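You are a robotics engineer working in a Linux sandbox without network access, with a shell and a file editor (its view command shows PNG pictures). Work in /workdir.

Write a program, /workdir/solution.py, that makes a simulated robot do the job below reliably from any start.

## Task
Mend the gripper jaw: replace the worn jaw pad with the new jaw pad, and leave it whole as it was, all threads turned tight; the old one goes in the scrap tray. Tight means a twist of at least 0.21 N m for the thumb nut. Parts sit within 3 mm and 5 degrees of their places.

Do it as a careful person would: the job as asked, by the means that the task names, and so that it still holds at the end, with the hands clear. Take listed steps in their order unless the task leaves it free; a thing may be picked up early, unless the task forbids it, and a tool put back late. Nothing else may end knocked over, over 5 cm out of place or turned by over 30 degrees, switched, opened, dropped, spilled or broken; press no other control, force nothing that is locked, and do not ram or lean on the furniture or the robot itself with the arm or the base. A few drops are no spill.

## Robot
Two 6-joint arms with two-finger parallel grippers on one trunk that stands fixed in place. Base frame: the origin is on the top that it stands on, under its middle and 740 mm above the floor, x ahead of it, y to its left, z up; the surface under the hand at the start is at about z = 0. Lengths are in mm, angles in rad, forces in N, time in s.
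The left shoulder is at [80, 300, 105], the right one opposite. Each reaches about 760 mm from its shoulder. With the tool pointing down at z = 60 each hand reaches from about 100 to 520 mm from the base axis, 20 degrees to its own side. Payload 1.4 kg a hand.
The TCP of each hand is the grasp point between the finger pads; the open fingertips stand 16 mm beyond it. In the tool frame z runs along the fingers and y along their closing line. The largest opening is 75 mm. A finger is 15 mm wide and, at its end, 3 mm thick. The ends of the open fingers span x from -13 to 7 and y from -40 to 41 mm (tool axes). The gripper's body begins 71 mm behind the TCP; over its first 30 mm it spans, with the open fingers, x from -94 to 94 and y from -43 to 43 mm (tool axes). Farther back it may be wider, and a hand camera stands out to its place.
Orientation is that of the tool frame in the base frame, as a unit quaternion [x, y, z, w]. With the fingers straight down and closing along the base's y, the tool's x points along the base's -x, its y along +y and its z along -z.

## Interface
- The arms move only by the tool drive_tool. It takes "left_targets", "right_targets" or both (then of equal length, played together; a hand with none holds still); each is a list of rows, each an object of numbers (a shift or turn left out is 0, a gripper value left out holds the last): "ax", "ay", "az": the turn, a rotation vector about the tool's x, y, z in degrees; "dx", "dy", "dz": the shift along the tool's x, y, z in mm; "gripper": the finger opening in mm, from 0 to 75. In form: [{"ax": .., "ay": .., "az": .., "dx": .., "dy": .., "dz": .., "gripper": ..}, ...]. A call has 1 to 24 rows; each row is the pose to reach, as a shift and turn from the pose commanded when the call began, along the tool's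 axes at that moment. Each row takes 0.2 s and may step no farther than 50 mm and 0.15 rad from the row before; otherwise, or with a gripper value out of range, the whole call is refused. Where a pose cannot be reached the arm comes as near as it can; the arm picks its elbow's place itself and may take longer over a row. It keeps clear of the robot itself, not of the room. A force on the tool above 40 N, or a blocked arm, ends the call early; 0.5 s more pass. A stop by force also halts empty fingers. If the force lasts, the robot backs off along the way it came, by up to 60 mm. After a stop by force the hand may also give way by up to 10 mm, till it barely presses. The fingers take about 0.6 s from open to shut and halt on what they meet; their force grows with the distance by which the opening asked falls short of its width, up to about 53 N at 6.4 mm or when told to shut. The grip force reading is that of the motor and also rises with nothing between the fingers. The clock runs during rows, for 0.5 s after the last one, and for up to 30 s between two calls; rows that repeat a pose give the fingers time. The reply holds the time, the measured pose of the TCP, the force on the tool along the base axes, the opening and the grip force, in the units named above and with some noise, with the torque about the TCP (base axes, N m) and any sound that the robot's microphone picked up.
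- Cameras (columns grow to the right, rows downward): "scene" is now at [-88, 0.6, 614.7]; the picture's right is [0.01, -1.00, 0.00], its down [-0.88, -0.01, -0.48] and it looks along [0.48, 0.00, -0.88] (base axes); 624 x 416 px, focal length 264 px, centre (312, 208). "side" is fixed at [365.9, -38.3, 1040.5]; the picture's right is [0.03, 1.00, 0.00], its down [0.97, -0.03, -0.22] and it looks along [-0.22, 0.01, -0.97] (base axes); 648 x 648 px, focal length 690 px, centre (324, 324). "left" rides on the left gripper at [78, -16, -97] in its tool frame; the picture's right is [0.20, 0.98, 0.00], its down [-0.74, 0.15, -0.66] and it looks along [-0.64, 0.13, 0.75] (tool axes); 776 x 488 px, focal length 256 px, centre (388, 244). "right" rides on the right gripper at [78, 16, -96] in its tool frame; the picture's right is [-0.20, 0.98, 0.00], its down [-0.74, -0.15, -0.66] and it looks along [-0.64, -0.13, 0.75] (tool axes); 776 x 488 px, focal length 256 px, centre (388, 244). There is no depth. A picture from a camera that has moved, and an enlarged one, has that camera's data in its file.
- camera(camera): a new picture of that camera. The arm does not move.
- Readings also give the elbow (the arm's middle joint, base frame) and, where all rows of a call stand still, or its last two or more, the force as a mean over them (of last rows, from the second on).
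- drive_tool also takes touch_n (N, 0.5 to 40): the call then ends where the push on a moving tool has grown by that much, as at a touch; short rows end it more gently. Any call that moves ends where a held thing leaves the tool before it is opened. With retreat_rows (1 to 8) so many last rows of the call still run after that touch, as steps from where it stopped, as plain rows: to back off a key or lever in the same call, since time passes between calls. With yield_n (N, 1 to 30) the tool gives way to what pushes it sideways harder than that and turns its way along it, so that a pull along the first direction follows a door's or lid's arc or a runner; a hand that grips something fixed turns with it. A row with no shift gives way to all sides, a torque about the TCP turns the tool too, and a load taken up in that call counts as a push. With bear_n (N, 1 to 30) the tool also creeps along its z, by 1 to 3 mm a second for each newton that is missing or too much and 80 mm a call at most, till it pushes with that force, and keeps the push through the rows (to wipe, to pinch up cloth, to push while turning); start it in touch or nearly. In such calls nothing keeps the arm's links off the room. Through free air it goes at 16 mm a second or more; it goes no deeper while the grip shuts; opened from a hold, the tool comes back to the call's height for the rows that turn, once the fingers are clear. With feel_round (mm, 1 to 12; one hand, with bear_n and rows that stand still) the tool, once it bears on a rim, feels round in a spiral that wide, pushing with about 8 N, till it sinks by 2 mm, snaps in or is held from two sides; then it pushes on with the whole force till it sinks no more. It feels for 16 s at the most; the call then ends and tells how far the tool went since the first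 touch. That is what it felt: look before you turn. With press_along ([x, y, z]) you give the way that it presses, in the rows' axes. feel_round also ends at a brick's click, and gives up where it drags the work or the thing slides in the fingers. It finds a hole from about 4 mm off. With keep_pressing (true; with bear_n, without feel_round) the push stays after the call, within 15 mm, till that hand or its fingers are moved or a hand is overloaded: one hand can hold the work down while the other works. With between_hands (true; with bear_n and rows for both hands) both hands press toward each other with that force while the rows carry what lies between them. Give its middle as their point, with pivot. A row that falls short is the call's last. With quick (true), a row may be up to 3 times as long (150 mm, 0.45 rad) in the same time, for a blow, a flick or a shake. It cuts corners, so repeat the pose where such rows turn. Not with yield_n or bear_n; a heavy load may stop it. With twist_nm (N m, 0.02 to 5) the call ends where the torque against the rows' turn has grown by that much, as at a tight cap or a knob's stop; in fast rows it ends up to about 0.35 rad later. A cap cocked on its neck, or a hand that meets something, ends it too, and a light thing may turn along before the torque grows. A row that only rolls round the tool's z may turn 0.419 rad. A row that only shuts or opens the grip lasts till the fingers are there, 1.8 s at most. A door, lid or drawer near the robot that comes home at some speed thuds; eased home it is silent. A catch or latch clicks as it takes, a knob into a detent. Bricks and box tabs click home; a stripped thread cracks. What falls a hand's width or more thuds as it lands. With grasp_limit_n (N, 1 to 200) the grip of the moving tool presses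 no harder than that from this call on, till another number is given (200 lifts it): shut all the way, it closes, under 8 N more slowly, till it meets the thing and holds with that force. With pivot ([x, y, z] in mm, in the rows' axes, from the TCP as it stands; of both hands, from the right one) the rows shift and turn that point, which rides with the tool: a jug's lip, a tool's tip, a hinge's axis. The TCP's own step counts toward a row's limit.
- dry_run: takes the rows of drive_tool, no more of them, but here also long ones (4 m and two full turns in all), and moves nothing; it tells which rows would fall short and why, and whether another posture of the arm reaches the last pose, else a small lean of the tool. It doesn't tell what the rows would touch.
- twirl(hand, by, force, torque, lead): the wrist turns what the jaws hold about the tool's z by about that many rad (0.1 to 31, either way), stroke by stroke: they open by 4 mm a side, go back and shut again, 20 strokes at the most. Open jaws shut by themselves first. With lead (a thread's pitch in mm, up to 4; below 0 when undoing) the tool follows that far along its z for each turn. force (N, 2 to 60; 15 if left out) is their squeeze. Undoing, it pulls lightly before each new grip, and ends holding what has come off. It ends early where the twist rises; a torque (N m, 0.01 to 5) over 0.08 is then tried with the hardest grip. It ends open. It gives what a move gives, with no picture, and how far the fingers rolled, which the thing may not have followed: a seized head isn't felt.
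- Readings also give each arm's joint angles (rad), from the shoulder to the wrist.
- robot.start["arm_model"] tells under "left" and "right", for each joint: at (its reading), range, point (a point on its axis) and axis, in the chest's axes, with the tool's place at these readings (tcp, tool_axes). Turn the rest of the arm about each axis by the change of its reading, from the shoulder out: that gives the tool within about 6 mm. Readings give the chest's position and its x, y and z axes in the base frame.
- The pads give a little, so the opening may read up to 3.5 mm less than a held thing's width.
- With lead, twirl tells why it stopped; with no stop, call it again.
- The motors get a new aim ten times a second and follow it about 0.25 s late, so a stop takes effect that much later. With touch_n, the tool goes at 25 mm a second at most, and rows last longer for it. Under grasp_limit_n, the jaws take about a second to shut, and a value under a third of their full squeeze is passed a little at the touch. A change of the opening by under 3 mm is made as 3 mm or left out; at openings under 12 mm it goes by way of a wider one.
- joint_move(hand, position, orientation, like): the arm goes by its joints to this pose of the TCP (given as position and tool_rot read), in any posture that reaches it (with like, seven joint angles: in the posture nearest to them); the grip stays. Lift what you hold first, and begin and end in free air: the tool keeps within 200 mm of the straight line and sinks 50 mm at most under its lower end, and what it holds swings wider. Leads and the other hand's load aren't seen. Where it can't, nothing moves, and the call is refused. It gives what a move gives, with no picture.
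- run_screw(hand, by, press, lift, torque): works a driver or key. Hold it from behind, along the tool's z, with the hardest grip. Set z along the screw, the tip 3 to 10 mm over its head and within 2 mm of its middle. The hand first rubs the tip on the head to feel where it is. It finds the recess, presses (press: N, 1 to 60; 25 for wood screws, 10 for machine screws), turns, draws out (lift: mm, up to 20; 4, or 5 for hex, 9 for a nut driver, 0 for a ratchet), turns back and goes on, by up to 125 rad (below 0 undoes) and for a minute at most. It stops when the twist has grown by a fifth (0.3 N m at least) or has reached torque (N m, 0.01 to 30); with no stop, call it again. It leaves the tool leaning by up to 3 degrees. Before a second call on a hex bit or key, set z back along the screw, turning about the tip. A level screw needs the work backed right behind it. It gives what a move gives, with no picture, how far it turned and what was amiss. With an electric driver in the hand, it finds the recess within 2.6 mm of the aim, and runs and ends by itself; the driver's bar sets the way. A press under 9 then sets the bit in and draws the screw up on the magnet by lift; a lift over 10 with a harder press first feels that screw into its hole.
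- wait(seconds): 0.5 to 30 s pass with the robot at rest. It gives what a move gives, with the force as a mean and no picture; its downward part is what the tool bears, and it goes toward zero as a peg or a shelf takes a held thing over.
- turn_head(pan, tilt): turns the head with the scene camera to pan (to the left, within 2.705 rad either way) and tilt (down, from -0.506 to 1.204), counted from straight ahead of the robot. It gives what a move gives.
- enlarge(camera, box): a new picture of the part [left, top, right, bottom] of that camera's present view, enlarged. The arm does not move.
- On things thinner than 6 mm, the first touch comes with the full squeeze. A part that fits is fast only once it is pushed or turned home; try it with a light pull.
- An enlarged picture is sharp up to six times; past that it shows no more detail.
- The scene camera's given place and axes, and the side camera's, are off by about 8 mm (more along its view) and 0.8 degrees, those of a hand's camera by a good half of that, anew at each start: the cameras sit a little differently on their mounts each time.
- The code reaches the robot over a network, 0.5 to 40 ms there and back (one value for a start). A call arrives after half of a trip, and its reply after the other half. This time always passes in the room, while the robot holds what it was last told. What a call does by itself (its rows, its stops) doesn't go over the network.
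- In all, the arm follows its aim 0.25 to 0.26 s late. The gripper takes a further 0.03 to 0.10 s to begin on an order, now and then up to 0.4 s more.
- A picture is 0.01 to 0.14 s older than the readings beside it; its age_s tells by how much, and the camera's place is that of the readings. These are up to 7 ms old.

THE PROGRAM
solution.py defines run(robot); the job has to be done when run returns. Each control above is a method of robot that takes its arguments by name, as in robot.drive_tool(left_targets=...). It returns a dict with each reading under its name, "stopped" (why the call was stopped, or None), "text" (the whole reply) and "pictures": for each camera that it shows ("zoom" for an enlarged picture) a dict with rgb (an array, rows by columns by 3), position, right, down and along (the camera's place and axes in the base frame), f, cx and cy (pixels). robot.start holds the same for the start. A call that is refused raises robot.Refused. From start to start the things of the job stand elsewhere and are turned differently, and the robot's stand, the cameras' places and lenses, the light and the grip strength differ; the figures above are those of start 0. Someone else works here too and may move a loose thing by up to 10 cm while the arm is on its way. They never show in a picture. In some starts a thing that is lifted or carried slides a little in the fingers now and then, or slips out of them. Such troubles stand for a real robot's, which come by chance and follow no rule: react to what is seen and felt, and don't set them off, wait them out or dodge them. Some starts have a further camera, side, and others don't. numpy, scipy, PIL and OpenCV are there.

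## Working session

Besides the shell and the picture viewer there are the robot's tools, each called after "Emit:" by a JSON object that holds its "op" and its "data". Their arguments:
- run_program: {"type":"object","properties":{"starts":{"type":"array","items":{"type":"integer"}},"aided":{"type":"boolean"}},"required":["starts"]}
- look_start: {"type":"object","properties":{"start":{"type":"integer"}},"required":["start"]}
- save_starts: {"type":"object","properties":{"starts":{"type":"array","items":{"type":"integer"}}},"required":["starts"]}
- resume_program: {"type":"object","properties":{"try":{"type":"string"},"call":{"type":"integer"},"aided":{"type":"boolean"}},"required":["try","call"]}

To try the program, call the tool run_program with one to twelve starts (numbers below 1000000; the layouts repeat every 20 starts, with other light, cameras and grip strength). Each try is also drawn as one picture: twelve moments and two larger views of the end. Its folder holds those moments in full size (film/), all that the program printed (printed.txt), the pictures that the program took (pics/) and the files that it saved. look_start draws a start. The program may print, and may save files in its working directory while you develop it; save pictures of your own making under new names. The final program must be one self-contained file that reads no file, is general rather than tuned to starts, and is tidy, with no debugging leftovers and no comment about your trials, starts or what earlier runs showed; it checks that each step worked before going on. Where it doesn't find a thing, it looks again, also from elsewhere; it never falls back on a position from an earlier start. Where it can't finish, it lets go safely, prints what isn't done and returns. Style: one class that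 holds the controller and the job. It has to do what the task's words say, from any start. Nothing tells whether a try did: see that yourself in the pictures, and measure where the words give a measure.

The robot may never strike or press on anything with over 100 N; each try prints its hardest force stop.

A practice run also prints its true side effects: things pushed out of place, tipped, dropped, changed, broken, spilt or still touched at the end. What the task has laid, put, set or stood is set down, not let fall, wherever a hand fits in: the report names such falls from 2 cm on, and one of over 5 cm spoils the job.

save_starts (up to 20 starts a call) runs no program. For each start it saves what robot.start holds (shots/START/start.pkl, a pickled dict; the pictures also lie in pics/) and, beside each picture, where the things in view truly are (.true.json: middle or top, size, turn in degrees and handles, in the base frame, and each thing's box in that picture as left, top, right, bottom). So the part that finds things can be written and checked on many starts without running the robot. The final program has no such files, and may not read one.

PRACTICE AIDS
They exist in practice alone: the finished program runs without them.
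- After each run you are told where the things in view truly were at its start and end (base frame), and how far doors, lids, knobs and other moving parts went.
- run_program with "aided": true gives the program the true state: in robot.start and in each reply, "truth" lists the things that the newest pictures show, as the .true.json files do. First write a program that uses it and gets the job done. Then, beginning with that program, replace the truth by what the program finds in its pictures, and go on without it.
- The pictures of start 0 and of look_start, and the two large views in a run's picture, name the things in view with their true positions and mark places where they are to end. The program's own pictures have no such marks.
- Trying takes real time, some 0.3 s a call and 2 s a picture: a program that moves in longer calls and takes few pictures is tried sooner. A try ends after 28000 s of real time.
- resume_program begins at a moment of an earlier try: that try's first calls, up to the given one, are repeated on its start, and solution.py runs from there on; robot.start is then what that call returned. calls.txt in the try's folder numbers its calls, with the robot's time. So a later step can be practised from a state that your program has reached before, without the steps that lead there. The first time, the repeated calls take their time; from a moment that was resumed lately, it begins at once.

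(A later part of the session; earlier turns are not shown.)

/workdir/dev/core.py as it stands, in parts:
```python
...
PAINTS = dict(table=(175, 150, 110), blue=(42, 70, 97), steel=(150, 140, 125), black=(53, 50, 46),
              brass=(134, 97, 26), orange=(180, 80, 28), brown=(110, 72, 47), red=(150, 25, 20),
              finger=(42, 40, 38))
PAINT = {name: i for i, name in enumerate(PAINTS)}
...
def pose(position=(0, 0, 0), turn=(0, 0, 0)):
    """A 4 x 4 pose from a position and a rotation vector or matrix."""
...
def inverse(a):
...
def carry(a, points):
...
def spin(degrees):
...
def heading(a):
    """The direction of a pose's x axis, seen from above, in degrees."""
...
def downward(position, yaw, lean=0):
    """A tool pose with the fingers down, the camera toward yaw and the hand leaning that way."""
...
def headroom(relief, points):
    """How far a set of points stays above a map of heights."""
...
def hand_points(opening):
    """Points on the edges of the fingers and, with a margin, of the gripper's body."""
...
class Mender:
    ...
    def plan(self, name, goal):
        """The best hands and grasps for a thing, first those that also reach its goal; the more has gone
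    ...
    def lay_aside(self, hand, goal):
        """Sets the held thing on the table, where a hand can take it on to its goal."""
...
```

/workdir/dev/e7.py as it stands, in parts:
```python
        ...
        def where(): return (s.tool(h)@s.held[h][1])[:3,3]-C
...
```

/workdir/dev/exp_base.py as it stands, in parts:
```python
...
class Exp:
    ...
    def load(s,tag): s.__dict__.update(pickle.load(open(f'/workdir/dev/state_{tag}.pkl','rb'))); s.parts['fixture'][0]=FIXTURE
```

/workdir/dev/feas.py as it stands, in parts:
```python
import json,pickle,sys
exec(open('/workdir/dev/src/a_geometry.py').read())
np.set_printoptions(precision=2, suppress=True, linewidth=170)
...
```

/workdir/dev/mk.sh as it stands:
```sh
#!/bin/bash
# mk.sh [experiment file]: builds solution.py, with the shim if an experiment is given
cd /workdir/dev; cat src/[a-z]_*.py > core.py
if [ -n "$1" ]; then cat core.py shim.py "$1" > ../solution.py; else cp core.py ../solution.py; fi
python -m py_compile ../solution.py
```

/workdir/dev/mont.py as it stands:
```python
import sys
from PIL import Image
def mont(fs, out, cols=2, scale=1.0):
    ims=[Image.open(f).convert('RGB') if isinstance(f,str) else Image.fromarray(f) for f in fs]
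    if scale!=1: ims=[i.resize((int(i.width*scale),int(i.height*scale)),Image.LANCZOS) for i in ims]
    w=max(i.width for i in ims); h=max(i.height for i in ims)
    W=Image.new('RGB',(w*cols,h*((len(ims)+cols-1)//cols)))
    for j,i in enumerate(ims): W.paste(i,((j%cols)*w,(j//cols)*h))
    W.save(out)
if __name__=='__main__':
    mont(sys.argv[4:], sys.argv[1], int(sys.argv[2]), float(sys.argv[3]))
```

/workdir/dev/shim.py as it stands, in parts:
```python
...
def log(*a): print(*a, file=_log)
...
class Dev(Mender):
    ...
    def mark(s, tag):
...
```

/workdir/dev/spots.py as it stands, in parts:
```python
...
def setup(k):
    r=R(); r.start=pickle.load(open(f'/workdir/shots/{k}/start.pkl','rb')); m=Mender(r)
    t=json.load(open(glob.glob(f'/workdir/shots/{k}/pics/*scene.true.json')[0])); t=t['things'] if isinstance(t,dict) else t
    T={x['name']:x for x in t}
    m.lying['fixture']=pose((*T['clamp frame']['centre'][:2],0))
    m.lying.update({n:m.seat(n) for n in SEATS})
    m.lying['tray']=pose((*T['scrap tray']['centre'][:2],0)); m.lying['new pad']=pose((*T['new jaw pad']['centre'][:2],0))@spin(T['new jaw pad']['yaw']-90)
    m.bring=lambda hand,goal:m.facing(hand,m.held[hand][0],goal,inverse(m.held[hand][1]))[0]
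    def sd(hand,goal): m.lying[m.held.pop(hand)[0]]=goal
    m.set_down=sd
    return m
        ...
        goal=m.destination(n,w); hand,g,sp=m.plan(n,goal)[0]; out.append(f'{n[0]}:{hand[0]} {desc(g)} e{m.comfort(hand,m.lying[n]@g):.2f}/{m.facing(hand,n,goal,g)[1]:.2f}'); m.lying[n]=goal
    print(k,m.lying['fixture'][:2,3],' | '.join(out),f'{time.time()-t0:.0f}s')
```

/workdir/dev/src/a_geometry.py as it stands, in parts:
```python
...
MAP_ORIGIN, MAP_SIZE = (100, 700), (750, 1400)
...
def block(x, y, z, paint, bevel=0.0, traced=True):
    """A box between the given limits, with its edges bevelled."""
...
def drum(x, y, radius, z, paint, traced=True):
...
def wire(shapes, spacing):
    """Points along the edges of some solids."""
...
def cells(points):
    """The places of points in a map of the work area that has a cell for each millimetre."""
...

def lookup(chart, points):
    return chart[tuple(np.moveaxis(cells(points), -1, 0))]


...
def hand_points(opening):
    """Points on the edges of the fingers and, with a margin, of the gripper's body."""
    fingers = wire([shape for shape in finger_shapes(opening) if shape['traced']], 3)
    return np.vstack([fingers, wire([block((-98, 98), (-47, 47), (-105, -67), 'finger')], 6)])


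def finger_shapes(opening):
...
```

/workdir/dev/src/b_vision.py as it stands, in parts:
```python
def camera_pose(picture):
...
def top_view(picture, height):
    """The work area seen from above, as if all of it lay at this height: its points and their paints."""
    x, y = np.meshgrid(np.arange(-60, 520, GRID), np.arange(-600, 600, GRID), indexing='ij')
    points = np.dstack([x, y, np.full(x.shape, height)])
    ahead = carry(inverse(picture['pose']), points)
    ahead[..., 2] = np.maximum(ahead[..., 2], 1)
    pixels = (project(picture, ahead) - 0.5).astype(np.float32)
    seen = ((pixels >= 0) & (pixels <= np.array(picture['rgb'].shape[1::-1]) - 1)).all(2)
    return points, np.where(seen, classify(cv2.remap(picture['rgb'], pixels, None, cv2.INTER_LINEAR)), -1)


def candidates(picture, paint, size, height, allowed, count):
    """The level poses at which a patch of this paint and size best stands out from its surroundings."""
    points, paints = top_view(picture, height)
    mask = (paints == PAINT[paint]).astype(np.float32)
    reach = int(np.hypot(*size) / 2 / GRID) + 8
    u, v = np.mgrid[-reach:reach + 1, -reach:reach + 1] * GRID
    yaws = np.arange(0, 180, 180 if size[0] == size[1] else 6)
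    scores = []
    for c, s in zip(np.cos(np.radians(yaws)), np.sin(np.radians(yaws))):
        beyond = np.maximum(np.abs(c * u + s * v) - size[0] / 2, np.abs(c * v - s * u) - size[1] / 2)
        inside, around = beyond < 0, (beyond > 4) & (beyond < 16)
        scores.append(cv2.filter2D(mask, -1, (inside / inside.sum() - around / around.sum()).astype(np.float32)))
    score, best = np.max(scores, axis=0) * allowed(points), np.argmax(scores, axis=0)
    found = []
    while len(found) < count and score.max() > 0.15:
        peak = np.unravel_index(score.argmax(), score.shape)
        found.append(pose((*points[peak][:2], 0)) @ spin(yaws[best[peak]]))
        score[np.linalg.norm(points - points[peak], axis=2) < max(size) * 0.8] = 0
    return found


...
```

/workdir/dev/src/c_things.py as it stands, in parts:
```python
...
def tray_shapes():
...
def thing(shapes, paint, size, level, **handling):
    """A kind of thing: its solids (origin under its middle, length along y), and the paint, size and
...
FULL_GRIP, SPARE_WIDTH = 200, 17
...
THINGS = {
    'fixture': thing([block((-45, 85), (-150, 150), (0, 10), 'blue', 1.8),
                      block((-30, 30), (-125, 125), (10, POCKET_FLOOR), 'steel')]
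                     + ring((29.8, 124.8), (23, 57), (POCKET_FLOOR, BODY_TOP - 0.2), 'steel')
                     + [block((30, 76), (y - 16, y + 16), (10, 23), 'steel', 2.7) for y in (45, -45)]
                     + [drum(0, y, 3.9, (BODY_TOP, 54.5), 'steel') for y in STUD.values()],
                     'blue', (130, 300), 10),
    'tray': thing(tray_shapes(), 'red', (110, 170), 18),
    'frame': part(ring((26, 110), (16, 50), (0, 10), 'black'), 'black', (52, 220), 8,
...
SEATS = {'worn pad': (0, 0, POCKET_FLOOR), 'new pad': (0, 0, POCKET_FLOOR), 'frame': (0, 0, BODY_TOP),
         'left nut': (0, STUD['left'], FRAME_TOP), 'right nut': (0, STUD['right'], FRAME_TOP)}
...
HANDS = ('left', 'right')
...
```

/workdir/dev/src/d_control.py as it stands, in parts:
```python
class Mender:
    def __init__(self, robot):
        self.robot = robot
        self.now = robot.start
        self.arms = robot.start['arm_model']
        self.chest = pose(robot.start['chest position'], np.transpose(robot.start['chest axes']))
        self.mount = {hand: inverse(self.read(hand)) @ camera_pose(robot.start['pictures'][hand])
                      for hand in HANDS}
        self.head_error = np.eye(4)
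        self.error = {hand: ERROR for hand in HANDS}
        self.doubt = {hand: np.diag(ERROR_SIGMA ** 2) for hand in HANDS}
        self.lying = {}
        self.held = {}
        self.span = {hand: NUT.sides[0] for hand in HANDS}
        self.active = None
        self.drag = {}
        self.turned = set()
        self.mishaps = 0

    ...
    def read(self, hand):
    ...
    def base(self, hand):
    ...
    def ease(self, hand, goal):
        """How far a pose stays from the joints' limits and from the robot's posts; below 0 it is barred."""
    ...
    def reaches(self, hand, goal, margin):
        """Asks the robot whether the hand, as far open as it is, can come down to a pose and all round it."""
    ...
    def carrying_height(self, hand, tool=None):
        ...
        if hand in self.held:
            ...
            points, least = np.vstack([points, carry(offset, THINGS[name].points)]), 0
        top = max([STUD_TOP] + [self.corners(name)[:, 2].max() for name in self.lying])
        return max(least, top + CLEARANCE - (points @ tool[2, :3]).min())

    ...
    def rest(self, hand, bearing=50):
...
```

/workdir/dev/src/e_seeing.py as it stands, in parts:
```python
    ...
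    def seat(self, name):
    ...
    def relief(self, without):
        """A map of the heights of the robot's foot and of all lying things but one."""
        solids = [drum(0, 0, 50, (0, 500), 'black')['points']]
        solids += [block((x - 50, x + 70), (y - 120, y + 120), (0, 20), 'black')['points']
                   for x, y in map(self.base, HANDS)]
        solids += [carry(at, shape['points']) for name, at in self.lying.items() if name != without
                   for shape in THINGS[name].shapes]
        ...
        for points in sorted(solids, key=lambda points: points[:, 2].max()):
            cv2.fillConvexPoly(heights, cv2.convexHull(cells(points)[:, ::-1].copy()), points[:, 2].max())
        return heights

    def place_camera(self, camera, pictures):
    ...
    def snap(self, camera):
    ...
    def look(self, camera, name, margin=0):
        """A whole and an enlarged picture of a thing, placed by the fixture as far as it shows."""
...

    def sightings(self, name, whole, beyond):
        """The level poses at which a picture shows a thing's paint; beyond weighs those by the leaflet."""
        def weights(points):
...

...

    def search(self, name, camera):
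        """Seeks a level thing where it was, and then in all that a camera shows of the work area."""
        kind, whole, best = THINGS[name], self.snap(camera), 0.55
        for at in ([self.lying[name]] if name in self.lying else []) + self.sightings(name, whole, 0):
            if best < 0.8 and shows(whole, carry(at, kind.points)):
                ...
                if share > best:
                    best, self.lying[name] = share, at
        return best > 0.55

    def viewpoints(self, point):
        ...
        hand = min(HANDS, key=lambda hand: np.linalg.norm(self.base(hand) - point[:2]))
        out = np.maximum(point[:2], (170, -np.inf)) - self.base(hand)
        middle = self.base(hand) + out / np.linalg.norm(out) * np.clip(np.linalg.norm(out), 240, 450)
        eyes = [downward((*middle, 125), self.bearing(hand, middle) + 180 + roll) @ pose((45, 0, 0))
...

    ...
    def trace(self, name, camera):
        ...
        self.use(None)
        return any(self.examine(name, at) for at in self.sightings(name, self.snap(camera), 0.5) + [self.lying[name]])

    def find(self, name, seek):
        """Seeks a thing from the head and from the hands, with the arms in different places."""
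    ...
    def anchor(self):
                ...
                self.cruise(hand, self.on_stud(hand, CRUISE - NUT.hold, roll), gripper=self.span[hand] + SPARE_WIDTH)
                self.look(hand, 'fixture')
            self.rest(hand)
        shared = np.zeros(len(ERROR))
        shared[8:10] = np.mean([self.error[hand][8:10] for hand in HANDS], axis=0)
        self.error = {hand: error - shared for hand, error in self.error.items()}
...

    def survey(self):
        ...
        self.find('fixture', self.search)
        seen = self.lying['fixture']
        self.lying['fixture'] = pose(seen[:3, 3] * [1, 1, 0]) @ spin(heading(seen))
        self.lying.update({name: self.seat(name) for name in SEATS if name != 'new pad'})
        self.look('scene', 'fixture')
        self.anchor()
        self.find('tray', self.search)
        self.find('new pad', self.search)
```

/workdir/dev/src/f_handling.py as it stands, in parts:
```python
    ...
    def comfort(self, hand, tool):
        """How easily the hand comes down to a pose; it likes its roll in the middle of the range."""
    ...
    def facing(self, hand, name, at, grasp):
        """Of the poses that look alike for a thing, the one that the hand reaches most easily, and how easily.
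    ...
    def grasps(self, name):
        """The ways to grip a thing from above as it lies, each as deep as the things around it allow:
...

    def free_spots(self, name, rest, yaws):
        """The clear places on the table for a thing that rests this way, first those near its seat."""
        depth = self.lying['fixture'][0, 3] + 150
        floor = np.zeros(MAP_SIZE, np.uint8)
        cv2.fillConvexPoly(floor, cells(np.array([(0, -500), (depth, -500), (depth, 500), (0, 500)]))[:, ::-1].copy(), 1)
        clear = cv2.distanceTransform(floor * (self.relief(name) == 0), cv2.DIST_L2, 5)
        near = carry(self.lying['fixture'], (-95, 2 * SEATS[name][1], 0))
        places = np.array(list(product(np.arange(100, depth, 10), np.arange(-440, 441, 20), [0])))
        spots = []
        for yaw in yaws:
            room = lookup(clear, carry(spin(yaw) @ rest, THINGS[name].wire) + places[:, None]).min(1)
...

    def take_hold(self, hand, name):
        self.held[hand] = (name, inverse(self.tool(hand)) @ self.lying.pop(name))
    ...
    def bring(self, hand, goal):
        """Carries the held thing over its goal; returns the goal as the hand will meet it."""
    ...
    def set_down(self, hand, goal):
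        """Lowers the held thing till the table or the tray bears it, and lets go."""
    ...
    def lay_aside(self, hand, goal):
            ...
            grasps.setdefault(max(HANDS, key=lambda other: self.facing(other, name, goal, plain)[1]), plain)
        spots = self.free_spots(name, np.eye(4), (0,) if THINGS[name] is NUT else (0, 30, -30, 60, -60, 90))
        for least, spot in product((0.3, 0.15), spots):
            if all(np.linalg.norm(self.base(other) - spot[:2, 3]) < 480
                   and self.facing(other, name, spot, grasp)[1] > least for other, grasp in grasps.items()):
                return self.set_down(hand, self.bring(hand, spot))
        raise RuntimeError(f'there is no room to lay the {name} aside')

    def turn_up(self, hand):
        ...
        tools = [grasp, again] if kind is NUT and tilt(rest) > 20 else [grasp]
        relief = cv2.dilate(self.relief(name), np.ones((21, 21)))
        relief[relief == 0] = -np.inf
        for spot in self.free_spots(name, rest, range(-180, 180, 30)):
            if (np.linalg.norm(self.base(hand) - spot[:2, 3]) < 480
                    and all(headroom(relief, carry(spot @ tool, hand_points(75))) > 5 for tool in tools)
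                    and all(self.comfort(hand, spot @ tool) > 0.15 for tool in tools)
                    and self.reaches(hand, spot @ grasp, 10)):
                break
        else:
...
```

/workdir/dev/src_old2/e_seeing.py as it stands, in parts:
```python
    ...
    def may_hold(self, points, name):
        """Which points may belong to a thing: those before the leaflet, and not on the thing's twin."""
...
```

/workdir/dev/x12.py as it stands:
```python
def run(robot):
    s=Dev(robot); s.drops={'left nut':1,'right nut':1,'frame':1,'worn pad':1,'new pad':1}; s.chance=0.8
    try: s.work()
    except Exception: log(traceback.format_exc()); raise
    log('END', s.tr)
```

```bash
cd /workdir/dev; sed -i 's/np.arange(-60, 520, GRID)/np.arange(-60, 620, GRID)/' src/b_vision.py; ./mk.sh; cat > t5.py <<'E'
from spots import *
ims=[]
for k in range(20):
    m=setup(k); p=dict(m.robot.start['pictures']['scene']); p['pose']=camera_pose(p)
    T={}
    for f in glob.glob(f'/workdir/shots/{k}/pics/*.true.json'):
        t=json.load(open(f)); t=t['things'] if isinstance(t,dict) else t
        T.update({x['name']:x for x in t})
    L=T['leaflet']; tr=pose((*L['centre'][:2],0))@spin(L['yaw']+90)@pose((-96.5,0,0))
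    fx=m.lying['fixture']
    def w(points):
        x,y,_=np.moveaxis(carry(inverse(fx),points),-1,0); return (x>90)&(np.abs(y)<170)
    t0=time.time(); c=candidates(p,'steel',(20,420),0,w,1)
    at=c[0]@spin(180*(c[0][0,0]<0))@pose((-10,0,0)) if c else None
    print(k,tr[:2,3],round(heading(tr)),'->',None if at is None else (carry(inverse(tr),at[:3,3])[:2],round(heading(at)-heading(tr))),round(time.time()-t0,1))
    pts,pa=top_view(p,0); im=np.array(list(PAINTS.values()),np.uint8)[pa]; im[pa==PAINT['steel']]=255; ims.append(im[::-1,::-1].copy())
mont(ims,'/tmp/a.png',4,1)
E
python t5.py
```

```text
0 [358.74   1.27] 4 -> (array([-5.41,  4.07]), 2) 0.5
1 [450.74  72.73] -4 -> (array([ 3.45, 12.59]), -2) 0.4
2 [ 475.03 -154.09] 6 -> (array([14.53, 13.6 ]), 0) 0.4
3 [476.03 -65.09] 6 -> (array([ 5.79, -2.58]), 0) 0.4
4 [440.44 -65.43] 8 -> (array([20.14, 16.74]), -2) 0.4
5 [373.97 105.29] 13 -> (array([ 192.94, -249.08]), 77) 0.4
6 [523.87 -43.41] 5 -> (array([18.67,  4.76]), 1) 0.4
7 [409.44 107.57] 8 -> (array([24.66, 20.15]), -2) 0.4
8 [470.27 -75.41] 11 -> (array([  2.66, -17.49]), 1) 0.4
9 [494.79 108.98] -15 -> (array([7.08, 7.19]), -3) 0.4
10 [407.74  89.27] 4 -> (array([ -1.96, -18.22]), 2) 0.4
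11 [404.76 -39.58] -19 -> (array([-9.96,  0.46]), 1) 0.4
12 [489.79  26.98] -15 -> (array([13.2 ,  2.61]), 3) 0.4
13 [ 484.22 -141.24] -7 -> (array([13.31, -3.12]), 1) 0.4
14 [446.74 -74.27] -4 -> (array([ 8.49, -2.1 ]), -2) 0.4
15 [447.72 148.79] 17 -> (array([18.12,  1.91]), 1) 0.4
16 [453.97  56.76] -10 -> (array([-1.77, 17.28]), -2) 0.4
17 [414.74  16.73] -4 -> (array([1.16, 2.4 ]), -2) 0.4
18 [482.51  47.68] -1 -> (array([11.64, -8.48]), 1) 0.4
19 [360.63 -18.95] -3 -> (array([13.14,  5.69]), -3) 0.4
```

View /tmp/a.png

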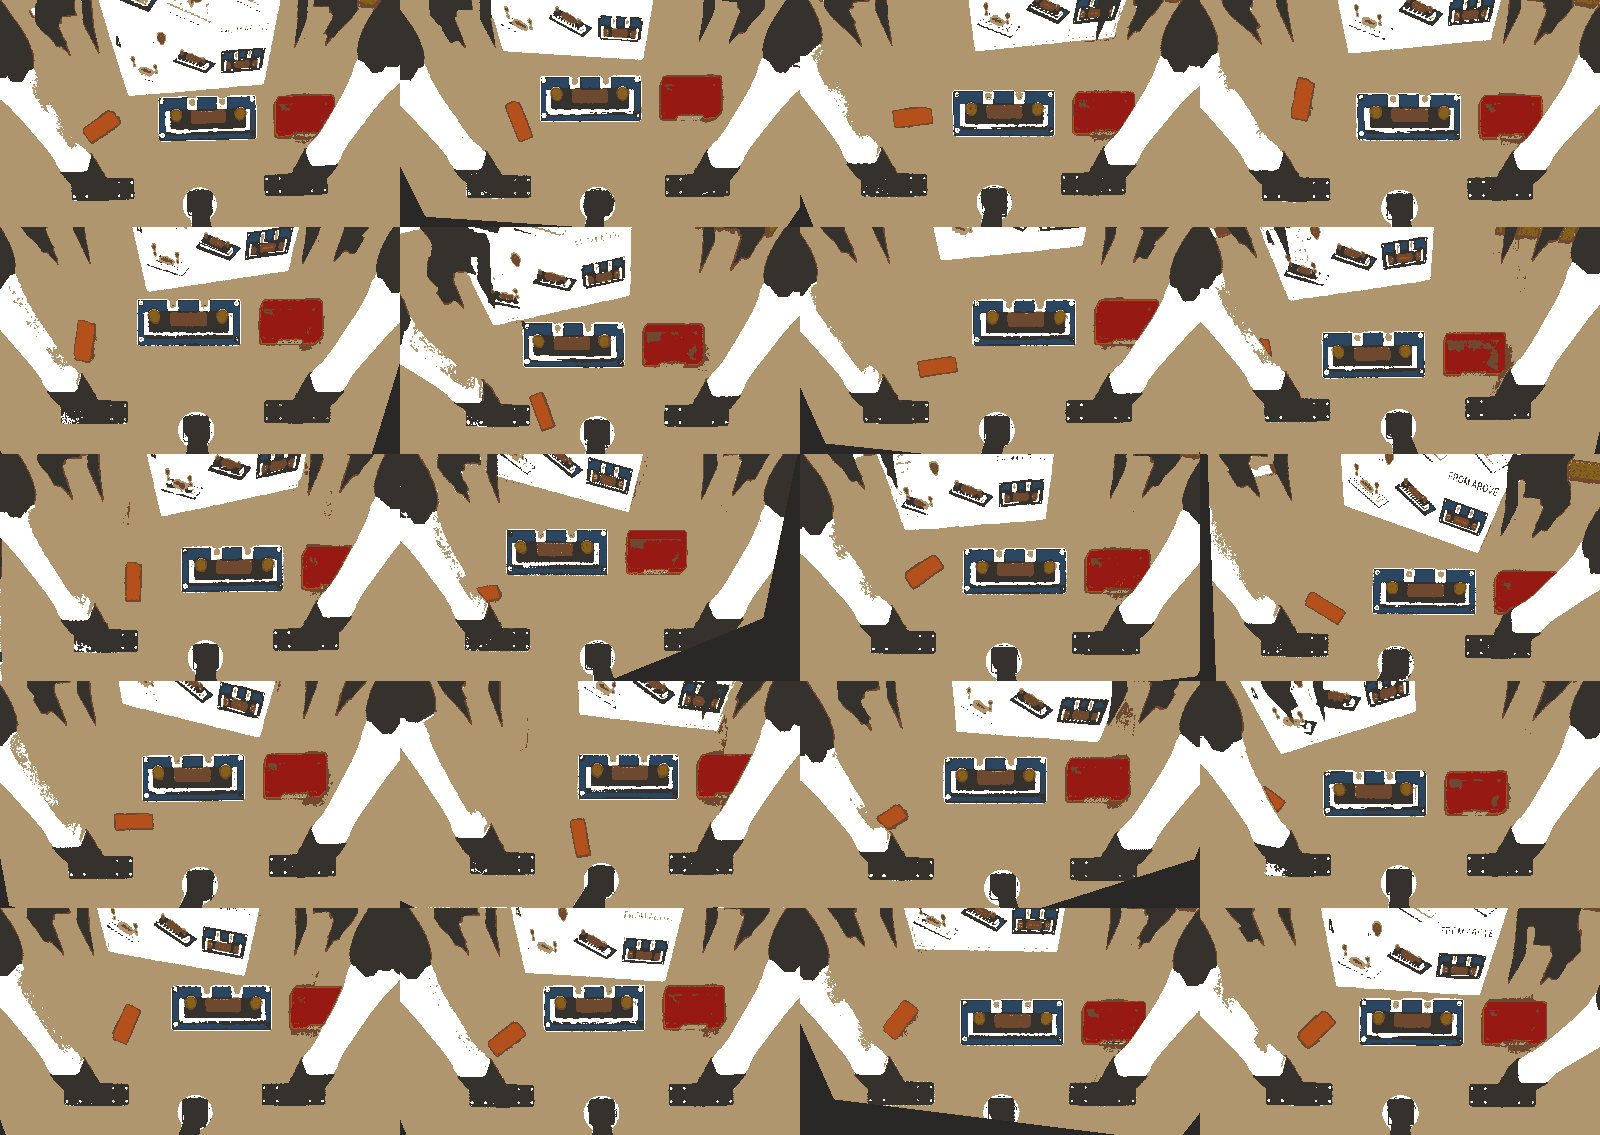

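```bash
cd /workdir/dev/src && python - <<'E'
def sub(f, old, new, cnt=1):
    s=open(f).read()
    assert s.count(old)>=1, (f, old[:60])
    if cnt==1: assert s.count(old)==1, (f, old[:60], s.count(old))
    open(f,'w').write(s.replace(old,new))
sub('c_things.py', "    'tray': thing(tray_shapes()", """    'leaflet': thing([block((x, 195), (-220, 220), (0, 2 * x + 10), 'steel', traced=False) for x in range(0, 135, 10)],
                     'steel', (20, 420), 0),
    'tray': thing(tray_shapes()""")
sub('a_geometry.py', '''    """Points on the edges of the fingers and, with a margin, of the gripper's body."""
    fingers = wire([shape for shape in finger_shapes(opening) if shape['traced']], 3)
    return np.vstack([fingers, wire([block((-98, 98), (-47, 47), (-105, -67), 'finger')], 6)])
''','''    """Points on the edges of the fingers and, with a margin, of the gripper's body and the wrist."""
    fingers = [shape for shape in finger_shapes(opening) if shape['traced']]
    body = [block((-98, 98), (-47, 47), (-105, -67), 'finger'), block((-122, 0), (-35, 35), (-200, -105), 'finger')]
    return np.vstack([wire(fingers, 3), wire(body, 8)])
''')
sub('d_control.py', "for name in self.lying])", "for name in SEATS if name in self.lying])")
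sub('e_seeing.py', '''        solids = [drum(0, 0, 50, (0, 500), 'black')['points']]
        solids += [block((x - 50, x + 70), (y - 120, y + 120), (0, 20), 'black')['points']
                   for x, y in map(self.base, HANDS)]
''','''        feet = [drum(0, 0, 20, (0, 500), 'black'), drum(0, 0, 50, (0, 30), 'black')]
        for x, y in map(self.base, HANDS):
            feet += [block((x - 40, x + 40), (y - 105, y + 105), (0, 5), 'black'), drum(x, y, 40, (0, 100), 'black')]
        solids = [shape['points'] for shape in feet]
''')
s=open('e_seeing.py').read()
a=s.index('    def sightings(self'); b=s.index('    def search(self')
s=s[:a]+'''    def may_hold(self, name, points):
        """Which points of a top view may belong to a thing: not those on the leaflet or on the thing's twin."""
        if 'leaflet' not in self.lying:
            return points[..., 0] < 400
        x, y, _ = np.moveaxis(carry(inverse(self.lying['leaflet']), points), -1, 0)
        allowed = (x < 10) | (np.abs(y) > 240 + x)
        for other, at in self.lying.items():
            if other != name and THINGS[other] is THINGS[name]:
                allowed &= np.linalg.norm((points - at[:3, 3])[..., :2], axis=-1) > 22 + at[2, 3] * 0.8
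        return allowed

    def sightings(self, name, whole):
        """The level poses at which a picture shows a patch like a thing's."""
        kind = THINGS[name]
        middle = pose(-(kind.points.min(0) + kind.points.max(0)) / 2 * [1, 1, 0])
        return [at @ middle for at in candidates(whole, kind, lambda points: self.may_hold(name, points))]

    def locate_leaflet(self):
        """Finds the foot of the leaflet behind the fixture; if none shows, that room is kept clear."""
        def behind(points):
            x, y, _ = np.moveaxis(carry(inverse(self.lying['fixture']), points), -1, 0)
            return (x > 90) & (np.abs(y) < 200)

        feet = [at for at in candidates(self.snap('scene'), THINGS['leaflet'], behind) if abs(heading(at)) < 35]
        self.lying['leaflet'] = feet[0] @ pose((-20, 0, 0)) if feet else self.lying['fixture'] @ pose((100, 0, 0))

'''+s[b:]
s=s.replace("self.sightings(name, whole, 0)","self.sightings(name, whole)").replace("self.sightings(name, self.snap(camera), 0.5)","self.sightings(name, self.snap(camera))")
s=s.replace('''        out = np.maximum(point[:2], (170, -np.inf)) - self.base(hand)
''','''        leaflet = self.lying['leaflet']
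        point = carry(leaflet, np.minimum(carry(inverse(leaflet), point), (-40, np.inf, np.inf)))
        out = np.maximum(point[:2], (170, -np.inf)) - self.base(hand)
''')
s=s.replace('''        self.find('tray', self.search)''','''        self.locate_leaflet()
        self.find('tray', self.search)''')
open('e_seeing.py','w').write(s)
sub('b_vision.py', '''def candidates(picture, paint, size, height, allowed, count):
    """The level poses at which a patch of this paint and size best stands out from its surroundings."""
    points, paints = top_view(picture, height)
    mask = (paints == PAINT[paint]).astype(np.float32)
''','''def candidates(picture, kind, allowed):
    """The three level poses at which a patch of a thing's paint and size best stands out from its surroundings."""
    points, paints = top_view(picture, kind.level)
    mask, size = (paints == PAINT[kind.paint]).astype(np.float32), kind.size
''')
sub('b_vision.py', "yaws = np.arange(0, 180, 180 if size[0] == size[1] else 6)", "yaws = [0] if size[0] == size[1] else range(-90, 90, 6)")
sub('b_vision.py', "len(found) < count", "len(found) < 3")
sub('b_vision.py', "< max(size) * 0.8] = 0", "< min(max(size) * 0.8, 180)] = 0")
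sub('f_handling.py', '''        depth = self.lying['fixture'][0, 3] + 150
        floor = np.zeros(MAP_SIZE, np.uint8)
        cv2.fillConvexPoly(floor, cells(np.array([(0, -500), (depth, -500), (depth, 500), (0, 500)]))[:, ::-1].copy(), 1)
        clear = cv2.distanceTransform(floor * (self.relief(name) == 0), cv2.DIST_L2, 5)
''','''        depth, floor = self.lying['fixture'][0, 3] + 150, np.zeros(MAP_SIZE, np.uint8)
        cover(floor, np.array(list(product((0, depth), (-500, 500)))), 1)
        cover(floor, carry(self.lying['leaflet'], list(product((-55, 400), (-290, 290), [0]))), 0)
        for x, y in map(self.base, HANDS):
            cover(floor, np.array(list(product((0, x + 70), (y - 120, y + 120)))), 0)
        clear = cv2.distanceTransform(floor * (self.relief(name) == 0), cv2.DIST_L2, 5)
''')
sub('e_seeing.py', "            cv2.fillConvexPoly(heights, cv2.convexHull(cells(points)[:, ::-1].copy()), points[:, 2].max())", "            cover(heights, points, points[:, 2].max())")
sub('a_geometry.py', '''def lookup(chart, points):''', '''def cover(chart, points, value):
    cv2.fillConvexPoly(chart, cv2.convexHull(cells(points)[:, ::-1].copy()), value)


def lookup(chart, points):''')
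E
cd ..; ./mk.sh; python - <<'E'
s=open('spots.py').read()
s=s.replace("    m.bring=lambda","""    p=dict(r.start['pictures']['scene']); m.place_camera('scene',[p]); m.snap=lambda c:p; m.locate_leaflet()
    m.bring=lambda""").replace("print(k,m.lying['fixture'][:2,3],","print(k,m.lying['fixture'][:2,3],m.lying['leaflet'][:2,3],")
open('spots.py','w').write(s)
E
python spots.py 0 1 2 3 4 5 6 7 8 9 & python spots.py 10 11 12 13 14 15 16 17 18 19 > /tmp/b.txt; wait; cat /tmp/b.txt
```

```text
0 [250. -30.] [343.11   3.91] l [160. 140.] 120 e0.35 | r [ 170. -200.] 60 e0.35 | r [140. -20.] 0 e0.31 | w:r g[ 0. -0. 22.] sl0 e0.36/0.35 | n:l g[ 0. -2. 22.] sl10 e0.36/0.36 | f:r g[ 0. -0. 19.] sl0 e0.31/0.36 | l:l g[-0.  0. 20.] sl0 e0.35/0.35 | r:r g[-0.  0. 20.] sl0 e0.35/0.36 10s
1 [300.  20.] [445.11  86.09] l [200. 140.] 60 e0.36 | r [ 200. -160.] 180 e0.36 | l [130. -20.] 0 e0.33 | w:r g[ 0. -2. 24.] sl10 e0.36/0.35 | n:l g[-0.  0. 22.] sl0 e0.36/0.29 | f:l g[-0.  0. 19.] sl0 e0.33/0.29 | l:l g[-0.  0. 20.] sl0 e0.36/0.35 | r:r g[-0.  0. 20.] sl0 e0.36/0.34 11s
2 [250. -30.] [ 478.11 -140.09] l [160. 140.] 120 e0.35 | r [ 170. -200.] 60 e0.35 | r [140. -20.] 0 e0.31 | w:r g[ 0. -0. 22.] sl0 e0.36/0.35 | n:l g[-0.  2. 22.] sl10 e0.35/0.36 | f:r g[ 0. -0. 19.] sl0 e0.31/0.36 | l:l g[-0.  0. 20.] sl0 e0.35/0.35 | r:r g[-0.  0. 20.] sl0 e0.35/0.36 9s
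3 [250. -30.] [472.11 -68.09] l [160. 140.] 120 e0.35 | r [ 170. -200.] 60 e0.35 | r [140. -20.] 0 e0.31 | w:r g[ 0. -0. 22.] sl0 e0.36/0.35 | n:l g[ 0. -2. 22.] sl10 e0.36/0.36 | f:r g[ 0. -0. 19.] sl0 e0.31/0.36 | l:l g[-0.  0. 20.] sl0 e0.35/0.35 | r:r g[-0.  0. 20.] sl0 e0.35/0.36 10s
4 [300.  20.] [448.11 -47.09] l [200. 200.] 120 e0.35 | r [ 200. -160.] 180 e0.36 | l [190.  20.] 0 e0.36 | w:r g[ 0. -2. 24.] sl10 e0.36/0.35 | n:l g[-0.  0. 22.] sl0 e0.31/0.29 | f:l g[-0.  0. 19.] sl0 e0.36/0.29 | l:l g[-0.  0. 20.] sl0 e0.35/0.35 | r:r g[-0.  0. 20.] sl0 e0.36/0.34 10s
5 [250.  70.] [361.44 112.84] l [200. 280.] 0 e0.31 | r [ 150. -120.] 120 e0.36 | l [150.  20.] 0 e0.36 | w:r g[ 0. -2. 24.] sl10 e0.36/0.35 | n:l g[ 0. -0. 22.] sl0 e0.31/0.36 | f:l g[-0.  0. 19.] sl0 e0.36/0.36 | l:l g[-0.  0. 20.] sl0 e0.31/0.36 | r:r g[-0.  0. 20.] sl0 e0.36/0.34 9s
6 [300. -80.] [532.11 -38.09] l [200.  60.] 60 e0.36 | r [ 200. -260.] 180 e0.35 | r [ 190. -100.] 0 e0.36 | w:r g[ 0. -0. 22.] sl0 e0.36/0.35 | n:r g[-0.  3. 22.] sl20 e0.36/0.36 | f:r g[ 0. -0. 19.] sl0 e0.36/0.36 | l:l g[-0.  0. 20.] sl0 e0.36/0.30 | r:r g[-0.  0. 20.] sl0 e0.35/0.36 11s
10 [250. -30.] [397.11  69.91] l [160. 140.] 120 e0.35 | r [ 170. -200.] 60 e0.35 | r [140. -20.] 0 e0.31 | w:r g[ 0. -0. 22.] sl0 e0.36/0.35 | n:l g[-0.  2. 22.] sl10 e0.36/0.36 | f:r g[ 0. -0. 19.] sl0 e0.31/0.36 | l:l g[-0.  0. 20.] sl0 e0.35/0.35 | r:r g[-0.  0. 20.] sl0 e0.35/0.36 11sTraceback (most recent call last):
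  File "/workdir/dev/spots.py", line 25, in <module>
    del m.lying[n]; m.held[hand]=(n,inverse(g)); m.lay_aside(hand,None); s=m.lying[n]; out.append(f'{hand[0]} {s[:2,3]} {heading(s):.0f} e{m.facing(hand,n,s,g)[1]:.2f}')
                                                 ~~~~~~~~~~~^^^^^^^^^^^
  File "/workdir/dev/core.py", line 1205, in lay_aside
    raise RuntimeError(f'there is no room to lay the {name} aside')
RuntimeError: there is no room to lay the frame aside
Traceback (most recent call last):
  File "/workdir/dev/spots.py", line 25, in <module>
    del m.lying[n]; m.held[hand]=(n,inverse(g)); m.lay_aside(hand,None); s=m.lying[n]; out.append(f'{hand[0]} {s[:2,3]} {heading(s):.0f} e{m.facing(hand,n,s,g)[1]:.2f}')
                                                 ~~~~~~~~~~~^^^^^^^^^^^
  File "/workdir/dev/core.py", line 1205, in lay_aside
    raise RuntimeError(f'there is no room to lay the {name} aside')
RuntimeError: there is no room to lay the frame aside
```

```bash
cd /workdir/dev/src && python - <<'E'
def sub(f, old, new, cnt=1):
    s=open(f).read()
    assert s.count(old)>=1, (f, old[:60])
    if cnt==1: assert s.count(old)==1, (f, old[:60], s.count(old))
    open(f,'w').write(s.replace(old,new))
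sub('f_handling.py', '''        depth, floor = self.lying['fixture'][0, 3] + 150, np.zeros(MAP_SIZE, np.uint8)
        cover(floor, np.array(list(product((0, depth), (-500, 500)))), 1)
        cover(floor, carry(self.lying['leaflet'], list(product((-55, 400), (-290, 290), [0]))), 0)
        for x, y in map(self.base, HANDS):
            cover(floor, np.array(list(product((0, x + 70), (y - 120, y + 120)))), 0)
        clear = cv2.distanceTransform(floor * (self.relief(name) == 0), cv2.DIST_L2, 5)
''','''        floor = cv2.dilate(self.bare, np.ones((9, 9))) * (self.relief(name) == 0)
        clear = cv2.distanceTransform(floor, cv2.DIST_L2, 5)
''')
sub('f_handling.py', "np.arange(100, depth, 10)", "np.arange(100, 450, 10)")
sub('f_handling.py', '''        for least, spot in product((0.3, 0.15), spots):
            if all(np.linalg.norm(self.base(other) - spot[:2, 3]) < 480
                   and self.facing(other, name, spot, grasp)[1] > least for other, grasp in grasps.items()):
                return self.set_down(hand, self.bring(hand, spot))
''','''        obstacles = self.obstacles(name)
        for least, spot in product((0.3, 0.15), spots):
            if all(self.is_handy(other, self.facing(other, name, spot, grasp)[0] @ grasp, obstacles, least)
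                   for other, grasp in grasps.items()):
                return self.set_down(hand, self.bring(hand, spot))
''')
sub('f_handling.py', '''    def take_hold(self, hand, name):''', '''    def obstacles(self, without):
        """A map of the heights of what stands on the table, with a margin round it."""
        heights = cv2.dilate(self.relief(without), np.ones((13, 13)))
        return np.where(heights > 0, heights + 5, -np.inf)

    def is_handy(self, hand, tool, obstacles, least):
        """Whether the open hand has room at a pose, and reaches it with this ease."""
        return (headroom(obstacles, carry(tool, hand_points(self.span[hand] + SPARE_WIDTH))) > 0
                and self.comfort(hand, tool) > least)

    def take_hold(self, hand, name):''')
sub('f_handling.py', '''        relief = cv2.dilate(self.relief(name), np.ones((21, 21)))
        relief[relief == 0] = -np.inf
        for spot in self.free_spots(name, rest, range(-180, 180, 30)):
            if (np.linalg.norm(self.base(hand) - spot[:2, 3]) < 480
                    and all(headroom(relief, carry(spot @ tool, hand_points(75))) > 5 for tool in tools)
                    and all(self.comfort(hand, spot @ tool) > 0.15 for tool in tools)
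                    and self.reaches(hand, spot @ grasp, 10)):
''','''        obstacles = self.obstacles(name)
        for spot in self.free_spots(name, rest, range(-180, 180, 30), [hand]):
            if (all(self.is_handy(hand, spot @ tool, obstacles, 0.15) for tool in tools)
                    and self.reaches(hand, spot @ grasp, 10)):
''')
sub('f_handling.py', '''    def free_spots(self, name, rest, yaws):
        """The clear places on the table for a thing that rests this way, first those near its seat."""
''','''    def free_spots(self, name, rest, yaws, hands):
        """The clear places within these hands' range for a thing that rests this way, first those near its seat."""
''')
sub('f_handling.py', '''        spots = []
        for yaw in yaws:''', '''        for base in map(self.base, hands):
            places = places[np.abs(np.linalg.norm(places[:, :2] - base, axis=1) - 310) < 170]
        spots = []
        for yaw in yaws:''')
sub('f_handling.py', "(0, 30, -30, 60, -60, 90))", "(0, 30, -30, 60, -60, 90), grasps)")
sub('d_control.py', "        self.held = {}\n", "        self.bare = np.zeros(MAP_SIZE, np.uint8)\n        self.held = {}\n")
sub('e_seeing.py', '''    def locate_leaflet(self):''', '''    def note_bare(self):
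        """Notes where the head sees the bare table."""
        points, paints = top_view(self.snap('scene'), 0)
        table = cv2.medianBlur((paints == PAINT['table']).astype(np.uint8), 5)
        self.bare[tuple(cells(points[table > 0]).T)] = 1

    def locate_leaflet(self):''')
sub('e_seeing.py', '''                self.look(hand, 'fixture')
            self.rest(hand)
''','''                self.look(hand, 'fixture')
            self.note_bare()
            self.rest(hand)
''')
sub('e_seeing.py', '''        self.locate_leaflet()
''','''        self.note_bare()
        self.locate_leaflet()
''')
E
cd ..; cat > x13.py <<'E'
def run(robot):
    s=Dev(robot); s.survey(); s.mark('surveyed'); log(s.lying['leaflet'][:2,3], [x for x in s.tr if x['name']=='leaflet'])
E
./mk.sh x13.py
```

```text
(no output)
```

Emit:
{"op": "run_program", "data": {"starts": [7,11,5,0], "aided": true}}

```text
start 7: the program ran to its end; ended at 55 s after 41 calls; force stops 0; side effects: none; picture: runs/026_start7/film.png
truly, at the start (base frame, mm): new jaw pad middle [212.0, 393.0, 13.0], turned -170.0 degrees; clamp frame middle [200.0, 70.0, 38.0], turned -90.0 degrees; thumb nut middle [200.0, 160.0, 55.0], turned -90.0 degrees; thumb nut middle [200.0, -20.0, 55.0], turned -90.0 degrees; worn jaw pad middle [200.0, 70.0, 42.0], turned -90.0 degrees; jaw scrap top [210.0, -220.0, 4.0], turned -90.0 degrees; leaflet middle [505.0, 121.0, 133.0], turned -82.0 degrees; folding rule middle [570.0, -410.0, 17.0], turned -97.0 degrees; scrap tray middle [210.0, -220.0, 18.0], turned -90.0 degrees; marker pen middle [570.0, 540.0, 9.0], turned -75.0 degrees
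truly, at the end (base frame, mm): new jaw pad middle [212.0, 393.0, 13.0], turned -170.0 degrees; clamp frame middle [200.0, 70.0, 38.0], turned -90.0 degrees; thumb nut middle [200.0, 160.0, 55.0], turned -90.0 degrees; thumb nut middle [200.0, -20.0, 55.0], turned -90.0 degrees; worn jaw pad middle [200.0, 70.0, 42.0], turned -90.0 degrees; jaw scrap top [210.0, -220.0, 4.0], turned -90.0 degrees; scrap tray middle [210.0, -220.0, 18.0], turned -90.0 degrees; folding rule middle [570.0, -410.0, 17.0], turned -97.0 degrees; marker pen middle [570.0, 540.0, 9.0], turned -75.0 degrees

start 11: the program ran to its end; ended at 55 s after 41 calls; force stops 0; side effects: none; picture: runs/026_start11/film.png
truly, at the start (base frame, mm): new jaw pad middle [168.0, 210.0, 13.0], turned 59.0 degrees; clamp frame middle [200.0, -80.0, 38.0], turned -90.0 degrees; thumb nut middle [200.0, 10.0, 55.0], turned -90.0 degrees; thumb nut middle [200.0, -170.0, 55.0], turned -90.0 degrees; worn jaw pad middle [200.0, -80.0, 42.0], turned -90.0 degrees; jaw scrap top [210.0, -370.0, 4.0], turned -90.0 degrees; scrap tray middle [210.0, -370.0, 18.0], turned -90.0 degrees; marker pen middle [570.0, 390.0, 9.0], turned -75.0 degrees; leaflet middle [496.0, -71.0, 133.0], turned -109.0 degrees; folding rule middle [570.0, -560.0, 17.0], turned -97.0 degrees
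truly, at the end (base frame, mm): new jaw pad middle [168.0, 210.0, 13.0], turned 59.0 degrees; clamp frame middle [200.0, -80.0, 38.0], turned -90.0 degrees; thumb nut middle [200.0, 10.0, 55.0], turned -90.0 degrees; thumb nut middle [200.0, -170.0, 55.0], turned -90.0 degrees; worn jaw pad middle [200.0, -80.0, 42.0], turned -90.0 degrees; jaw scrap top [210.0, -370.0, 4.0], turned -90.0 degrees; scrap tray middle [210.0, -370.0, 18.0], turned -90.0 degrees; folding rule middle [570.0, -560.0, 17.0], turned -97.0 degrees; marker pen middle [570.0, 390.0, 9.0], turned -75.0 degrees

start 5: the program ran to its end; ended at 54 s after 41 calls; force stops 0; side effects: none; picture: runs/026_start5/film.png
truly, at the start (base frame, mm): new jaw pad middle [72.0, 165.0, 13.0], turned -160.0 degrees; clamp frame middle [250.0, 70.0, 38.0], turned -90.0 degrees; thumb nut middle [250.0, 160.0, 55.0], turned -90.0 degrees; thumb nut middle [250.0, -20.0, 55.0], turned -90.0 degrees; worn jaw pad middle [250.0, 70.0, 42.0], turned -90.0 degrees; jaw scrap top [260.0, -220.0, 4.0], turned -90.0 degrees; scrap tray middle [260.0, -220.0, 18.0], turned -90.0 degrees; leaflet middle [468.0, 127.0, 133.0], turned -77.0 degrees; folding rule middle [620.0, -410.0, 17.0], turned -97.0 degrees; marker pen middle [620.0, 540.0, 9.0], turned -75.0 degrees
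truly, at the end (base frame, mm): new jaw pad middle [72.0, 165.0, 13.0], turned -160.0 degrees; clamp frame middle [250.0, 70.0, 38.0], turned -90.0 degrees; thumb nut middle [250.0, 160.0, 55.0], turned -90.0 degrees; thumb nut middle [250.0, -20.0, 55.0], turned -90.0 degrees; worn jaw pad middle [250.0, 70.0, 42.0], turned -90.0 degrees; jaw scrap top [260.0, -220.0, 4.0], turned -90.0 degrees; scrap tray middle [260.0, -220.0, 18.0], turned -90.0 degrees; leaflet middle [468.0, 127.0, 133.0], turned -77.0 degrees; folding rule middle [620.0, -410.0, 17.0], turned -97.0 degrees; marker pen middle [620.0, 540.0, 9.0], turned -75.0 degrees

start 0: the program ran to its end; ended at 53 s after 41 calls; force stops 0; side effects: none; picture: runs/026_start0/film.png
truly, at the start (base frame, mm): new jaw pad middle [252.0, 298.0, 13.0], turned -57.0 degrees; clamp frame middle [250.0, -30.0, 38.0], turned -90.0 degrees; thumb nut middle [250.0, 60.0, 55.0], turned -90.0 degrees; thumb nut middle [250.0, -120.0, 55.0], turned -90.0 degrees; worn jaw pad middle [250.0, -30.0, 42.0], turned -90.0 degrees; jaw scrap top [260.0, -320.0, 4.0], turned -90.0 degrees; scrap tray middle [260.0, -320.0, 18.0], turned -90.0 degrees; marker pen middle [620.0, 440.0, 9.0], turned -75.0 degrees; leaflet middle [455.0, 8.0, 133.0], turned -86.0 degrees; folding rule middle [620.0, -510.0, 17.0], turned -97.0 degrees
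truly, at the end (base frame, mm): new jaw pad middle [252.0, 298.0, 13.0], turned -57.0 degrees; clamp frame middle [250.0, -30.0, 38.0], turned -90.0 degrees; thumb nut middle [250.0, 60.0, 55.0], turned -90.0 degrees; thumb nut middle [250.0, -120.0, 55.0], turned -90.0 degrees; worn jaw pad middle [250.0, -30.0, 42.0], turned -90.0 degrees; jaw scrap top [260.0, -320.0, 4.0], turned -90.0 degrees; scrap tray middle [260.0, -320.0, 18.0], turned -90.0 degrees; marker pen middle [620.0, 440.0, 9.0], turned -75.0 degrees; folding rule middle [620.0, -510.0, 17.0], turned -97.0 degrees
```

```bash
cd /workdir/dev; tail -qn1 ../runs/026_*/log.txt | cut -c1-200; cat > t6.py <<'E'
from spots import *
def load(f):
    m=Mender.__new__(Mender); m.__dict__.update(pickle.load(open(f,'rb')))
    m.bring=lambda hand,goal:m.facing(hand,m.held[hand][0],goal,inverse(m.held[hand][1]))[0]
    def sd(hand,goal): m.lying[m.held.pop(hand)[0]]=goal
    m.set_down=sd
    return m
def picture(m):
    r=m.relief(None); im=np.dstack([cv2.dilate(m.bare,np.ones((9,9)))*120]*3); im[r>0]=(255,0,0); im[...,1]+=np.uint8(np.clip(r*3,0,130))
    return cv2.resize(im[::-1,::-1].copy(),None,fx=.5,fy=.5,interpolation=cv2.INTER_AREA)
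if __name__=='__main__':
  ims=[]
  for f in sorted(glob.glob('/workdir/runs/026_*/state_*.pkl')):
    m=load(f); out=[]; t0=time.time()
    for n in ('left nut','right nut','frame'):
        if n=='frame': hand,g,sp=m.plan(n,None)[0]
        else: hand,g,sp=n.split()[0],downward((0,0,20),90),27
        del m.lying[n]; m.span[hand]=sp; m.held[hand]=(n,inverse(g))
        try: m.lay_aside(hand,None)
        except RuntimeError as e: print(e); break
        s=m.lying[n]; out.append(f'{hand[0]} {s[:2,3]} {heading(s):.0f} e{m.facing(hand,n,s,g)[1]:.2f}')
    print(f,out,time.time()-t0); ims.append(picture(m))
  mont(ims,'/tmp/a.png',2,1)
E
python t6.py
```

```text
[358.11   0.91] []
[403.98 -38.82] []
[364.44 106.84] [{'name': 'leaflet', 'centre': [468.0, 127.0, 133.0], 'size': [420.0, 193.0, 265.0], 'yaw': -77.0, 'tilt': 0, 'foot_top_z': [0.0, 265.0]}]
[403.11 114.91] []
/workdir/runs/026_start0/state_41.pkl ['l [150. 140.] -60 e0.35', 'r [ 160. -200.] 60 e0.35', 'r [140. -20.] 0 e0.31'] 1.4517881870269775
/workdir/runs/026_start11/state_41.pkl ['l [110. 100.] 60 e0.36', 'r [ 100. -120.] 120 e0.36', 'r [340.   0.] 0 e0.33'] 1.8798863887786865
/workdir/runs/026_start5/state_41.pkl ['l [200. 280.] 0 e0.31', 'r [ 150. -120.] 120 e0.36', 'l [150.  20.] 0 e0.36'] 1.1628949642181396
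/workdir/runs/026_start7/state_41.pkl ['l [200. 280.] 0 e0.32', 'r [ 100. -120.] 120 e0.36', 'l [340.  60.] 0 e0.36'] 1.3534197807312012
```

View /tmp/a.png

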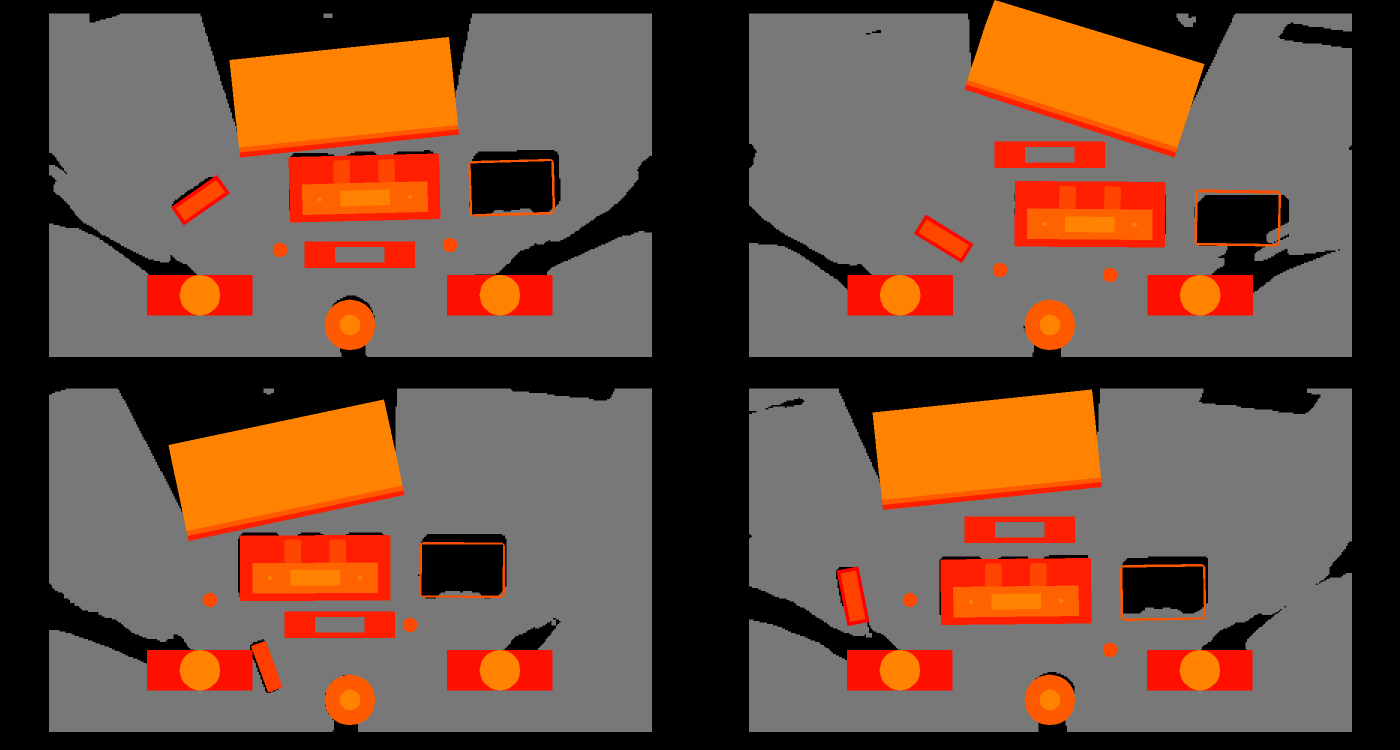

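```bash
cd /workdir/dev/src && python - <<'E'
def sub(f, old, new, cnt=1):
    s=open(f).read()
    assert s.count(old)>=1, (f, old[:60])
    if cnt==1: assert s.count(old)==1, (f, old[:60], s.count(old))
    open(f,'w').write(s.replace(old,new))
sub('e_seeing.py', '''                    best, self.lying[name] = share, at
''','''                    eye, sight = whole['pose'][:3, 3], at[:3, 3] - whole['pose'][:3, 3]
                    best, self.lying[name] = share, pose(eye - sight * eye[2] / sight[2]) @ spin(heading(at))
''')
sub('e_seeing.py', '''        seen = self.lying['fixture']
        self.lying['fixture'] = pose(seen[:3, 3] * [1, 1, 0]) @ spin(heading(seen))
''','')
sub('e_seeing.py', "Seeks a level thing where it was", "Seeks a thing that stands on the table where it was")
E
cd ..; ./mk.sh x12.py
```

```text
(no output)
```

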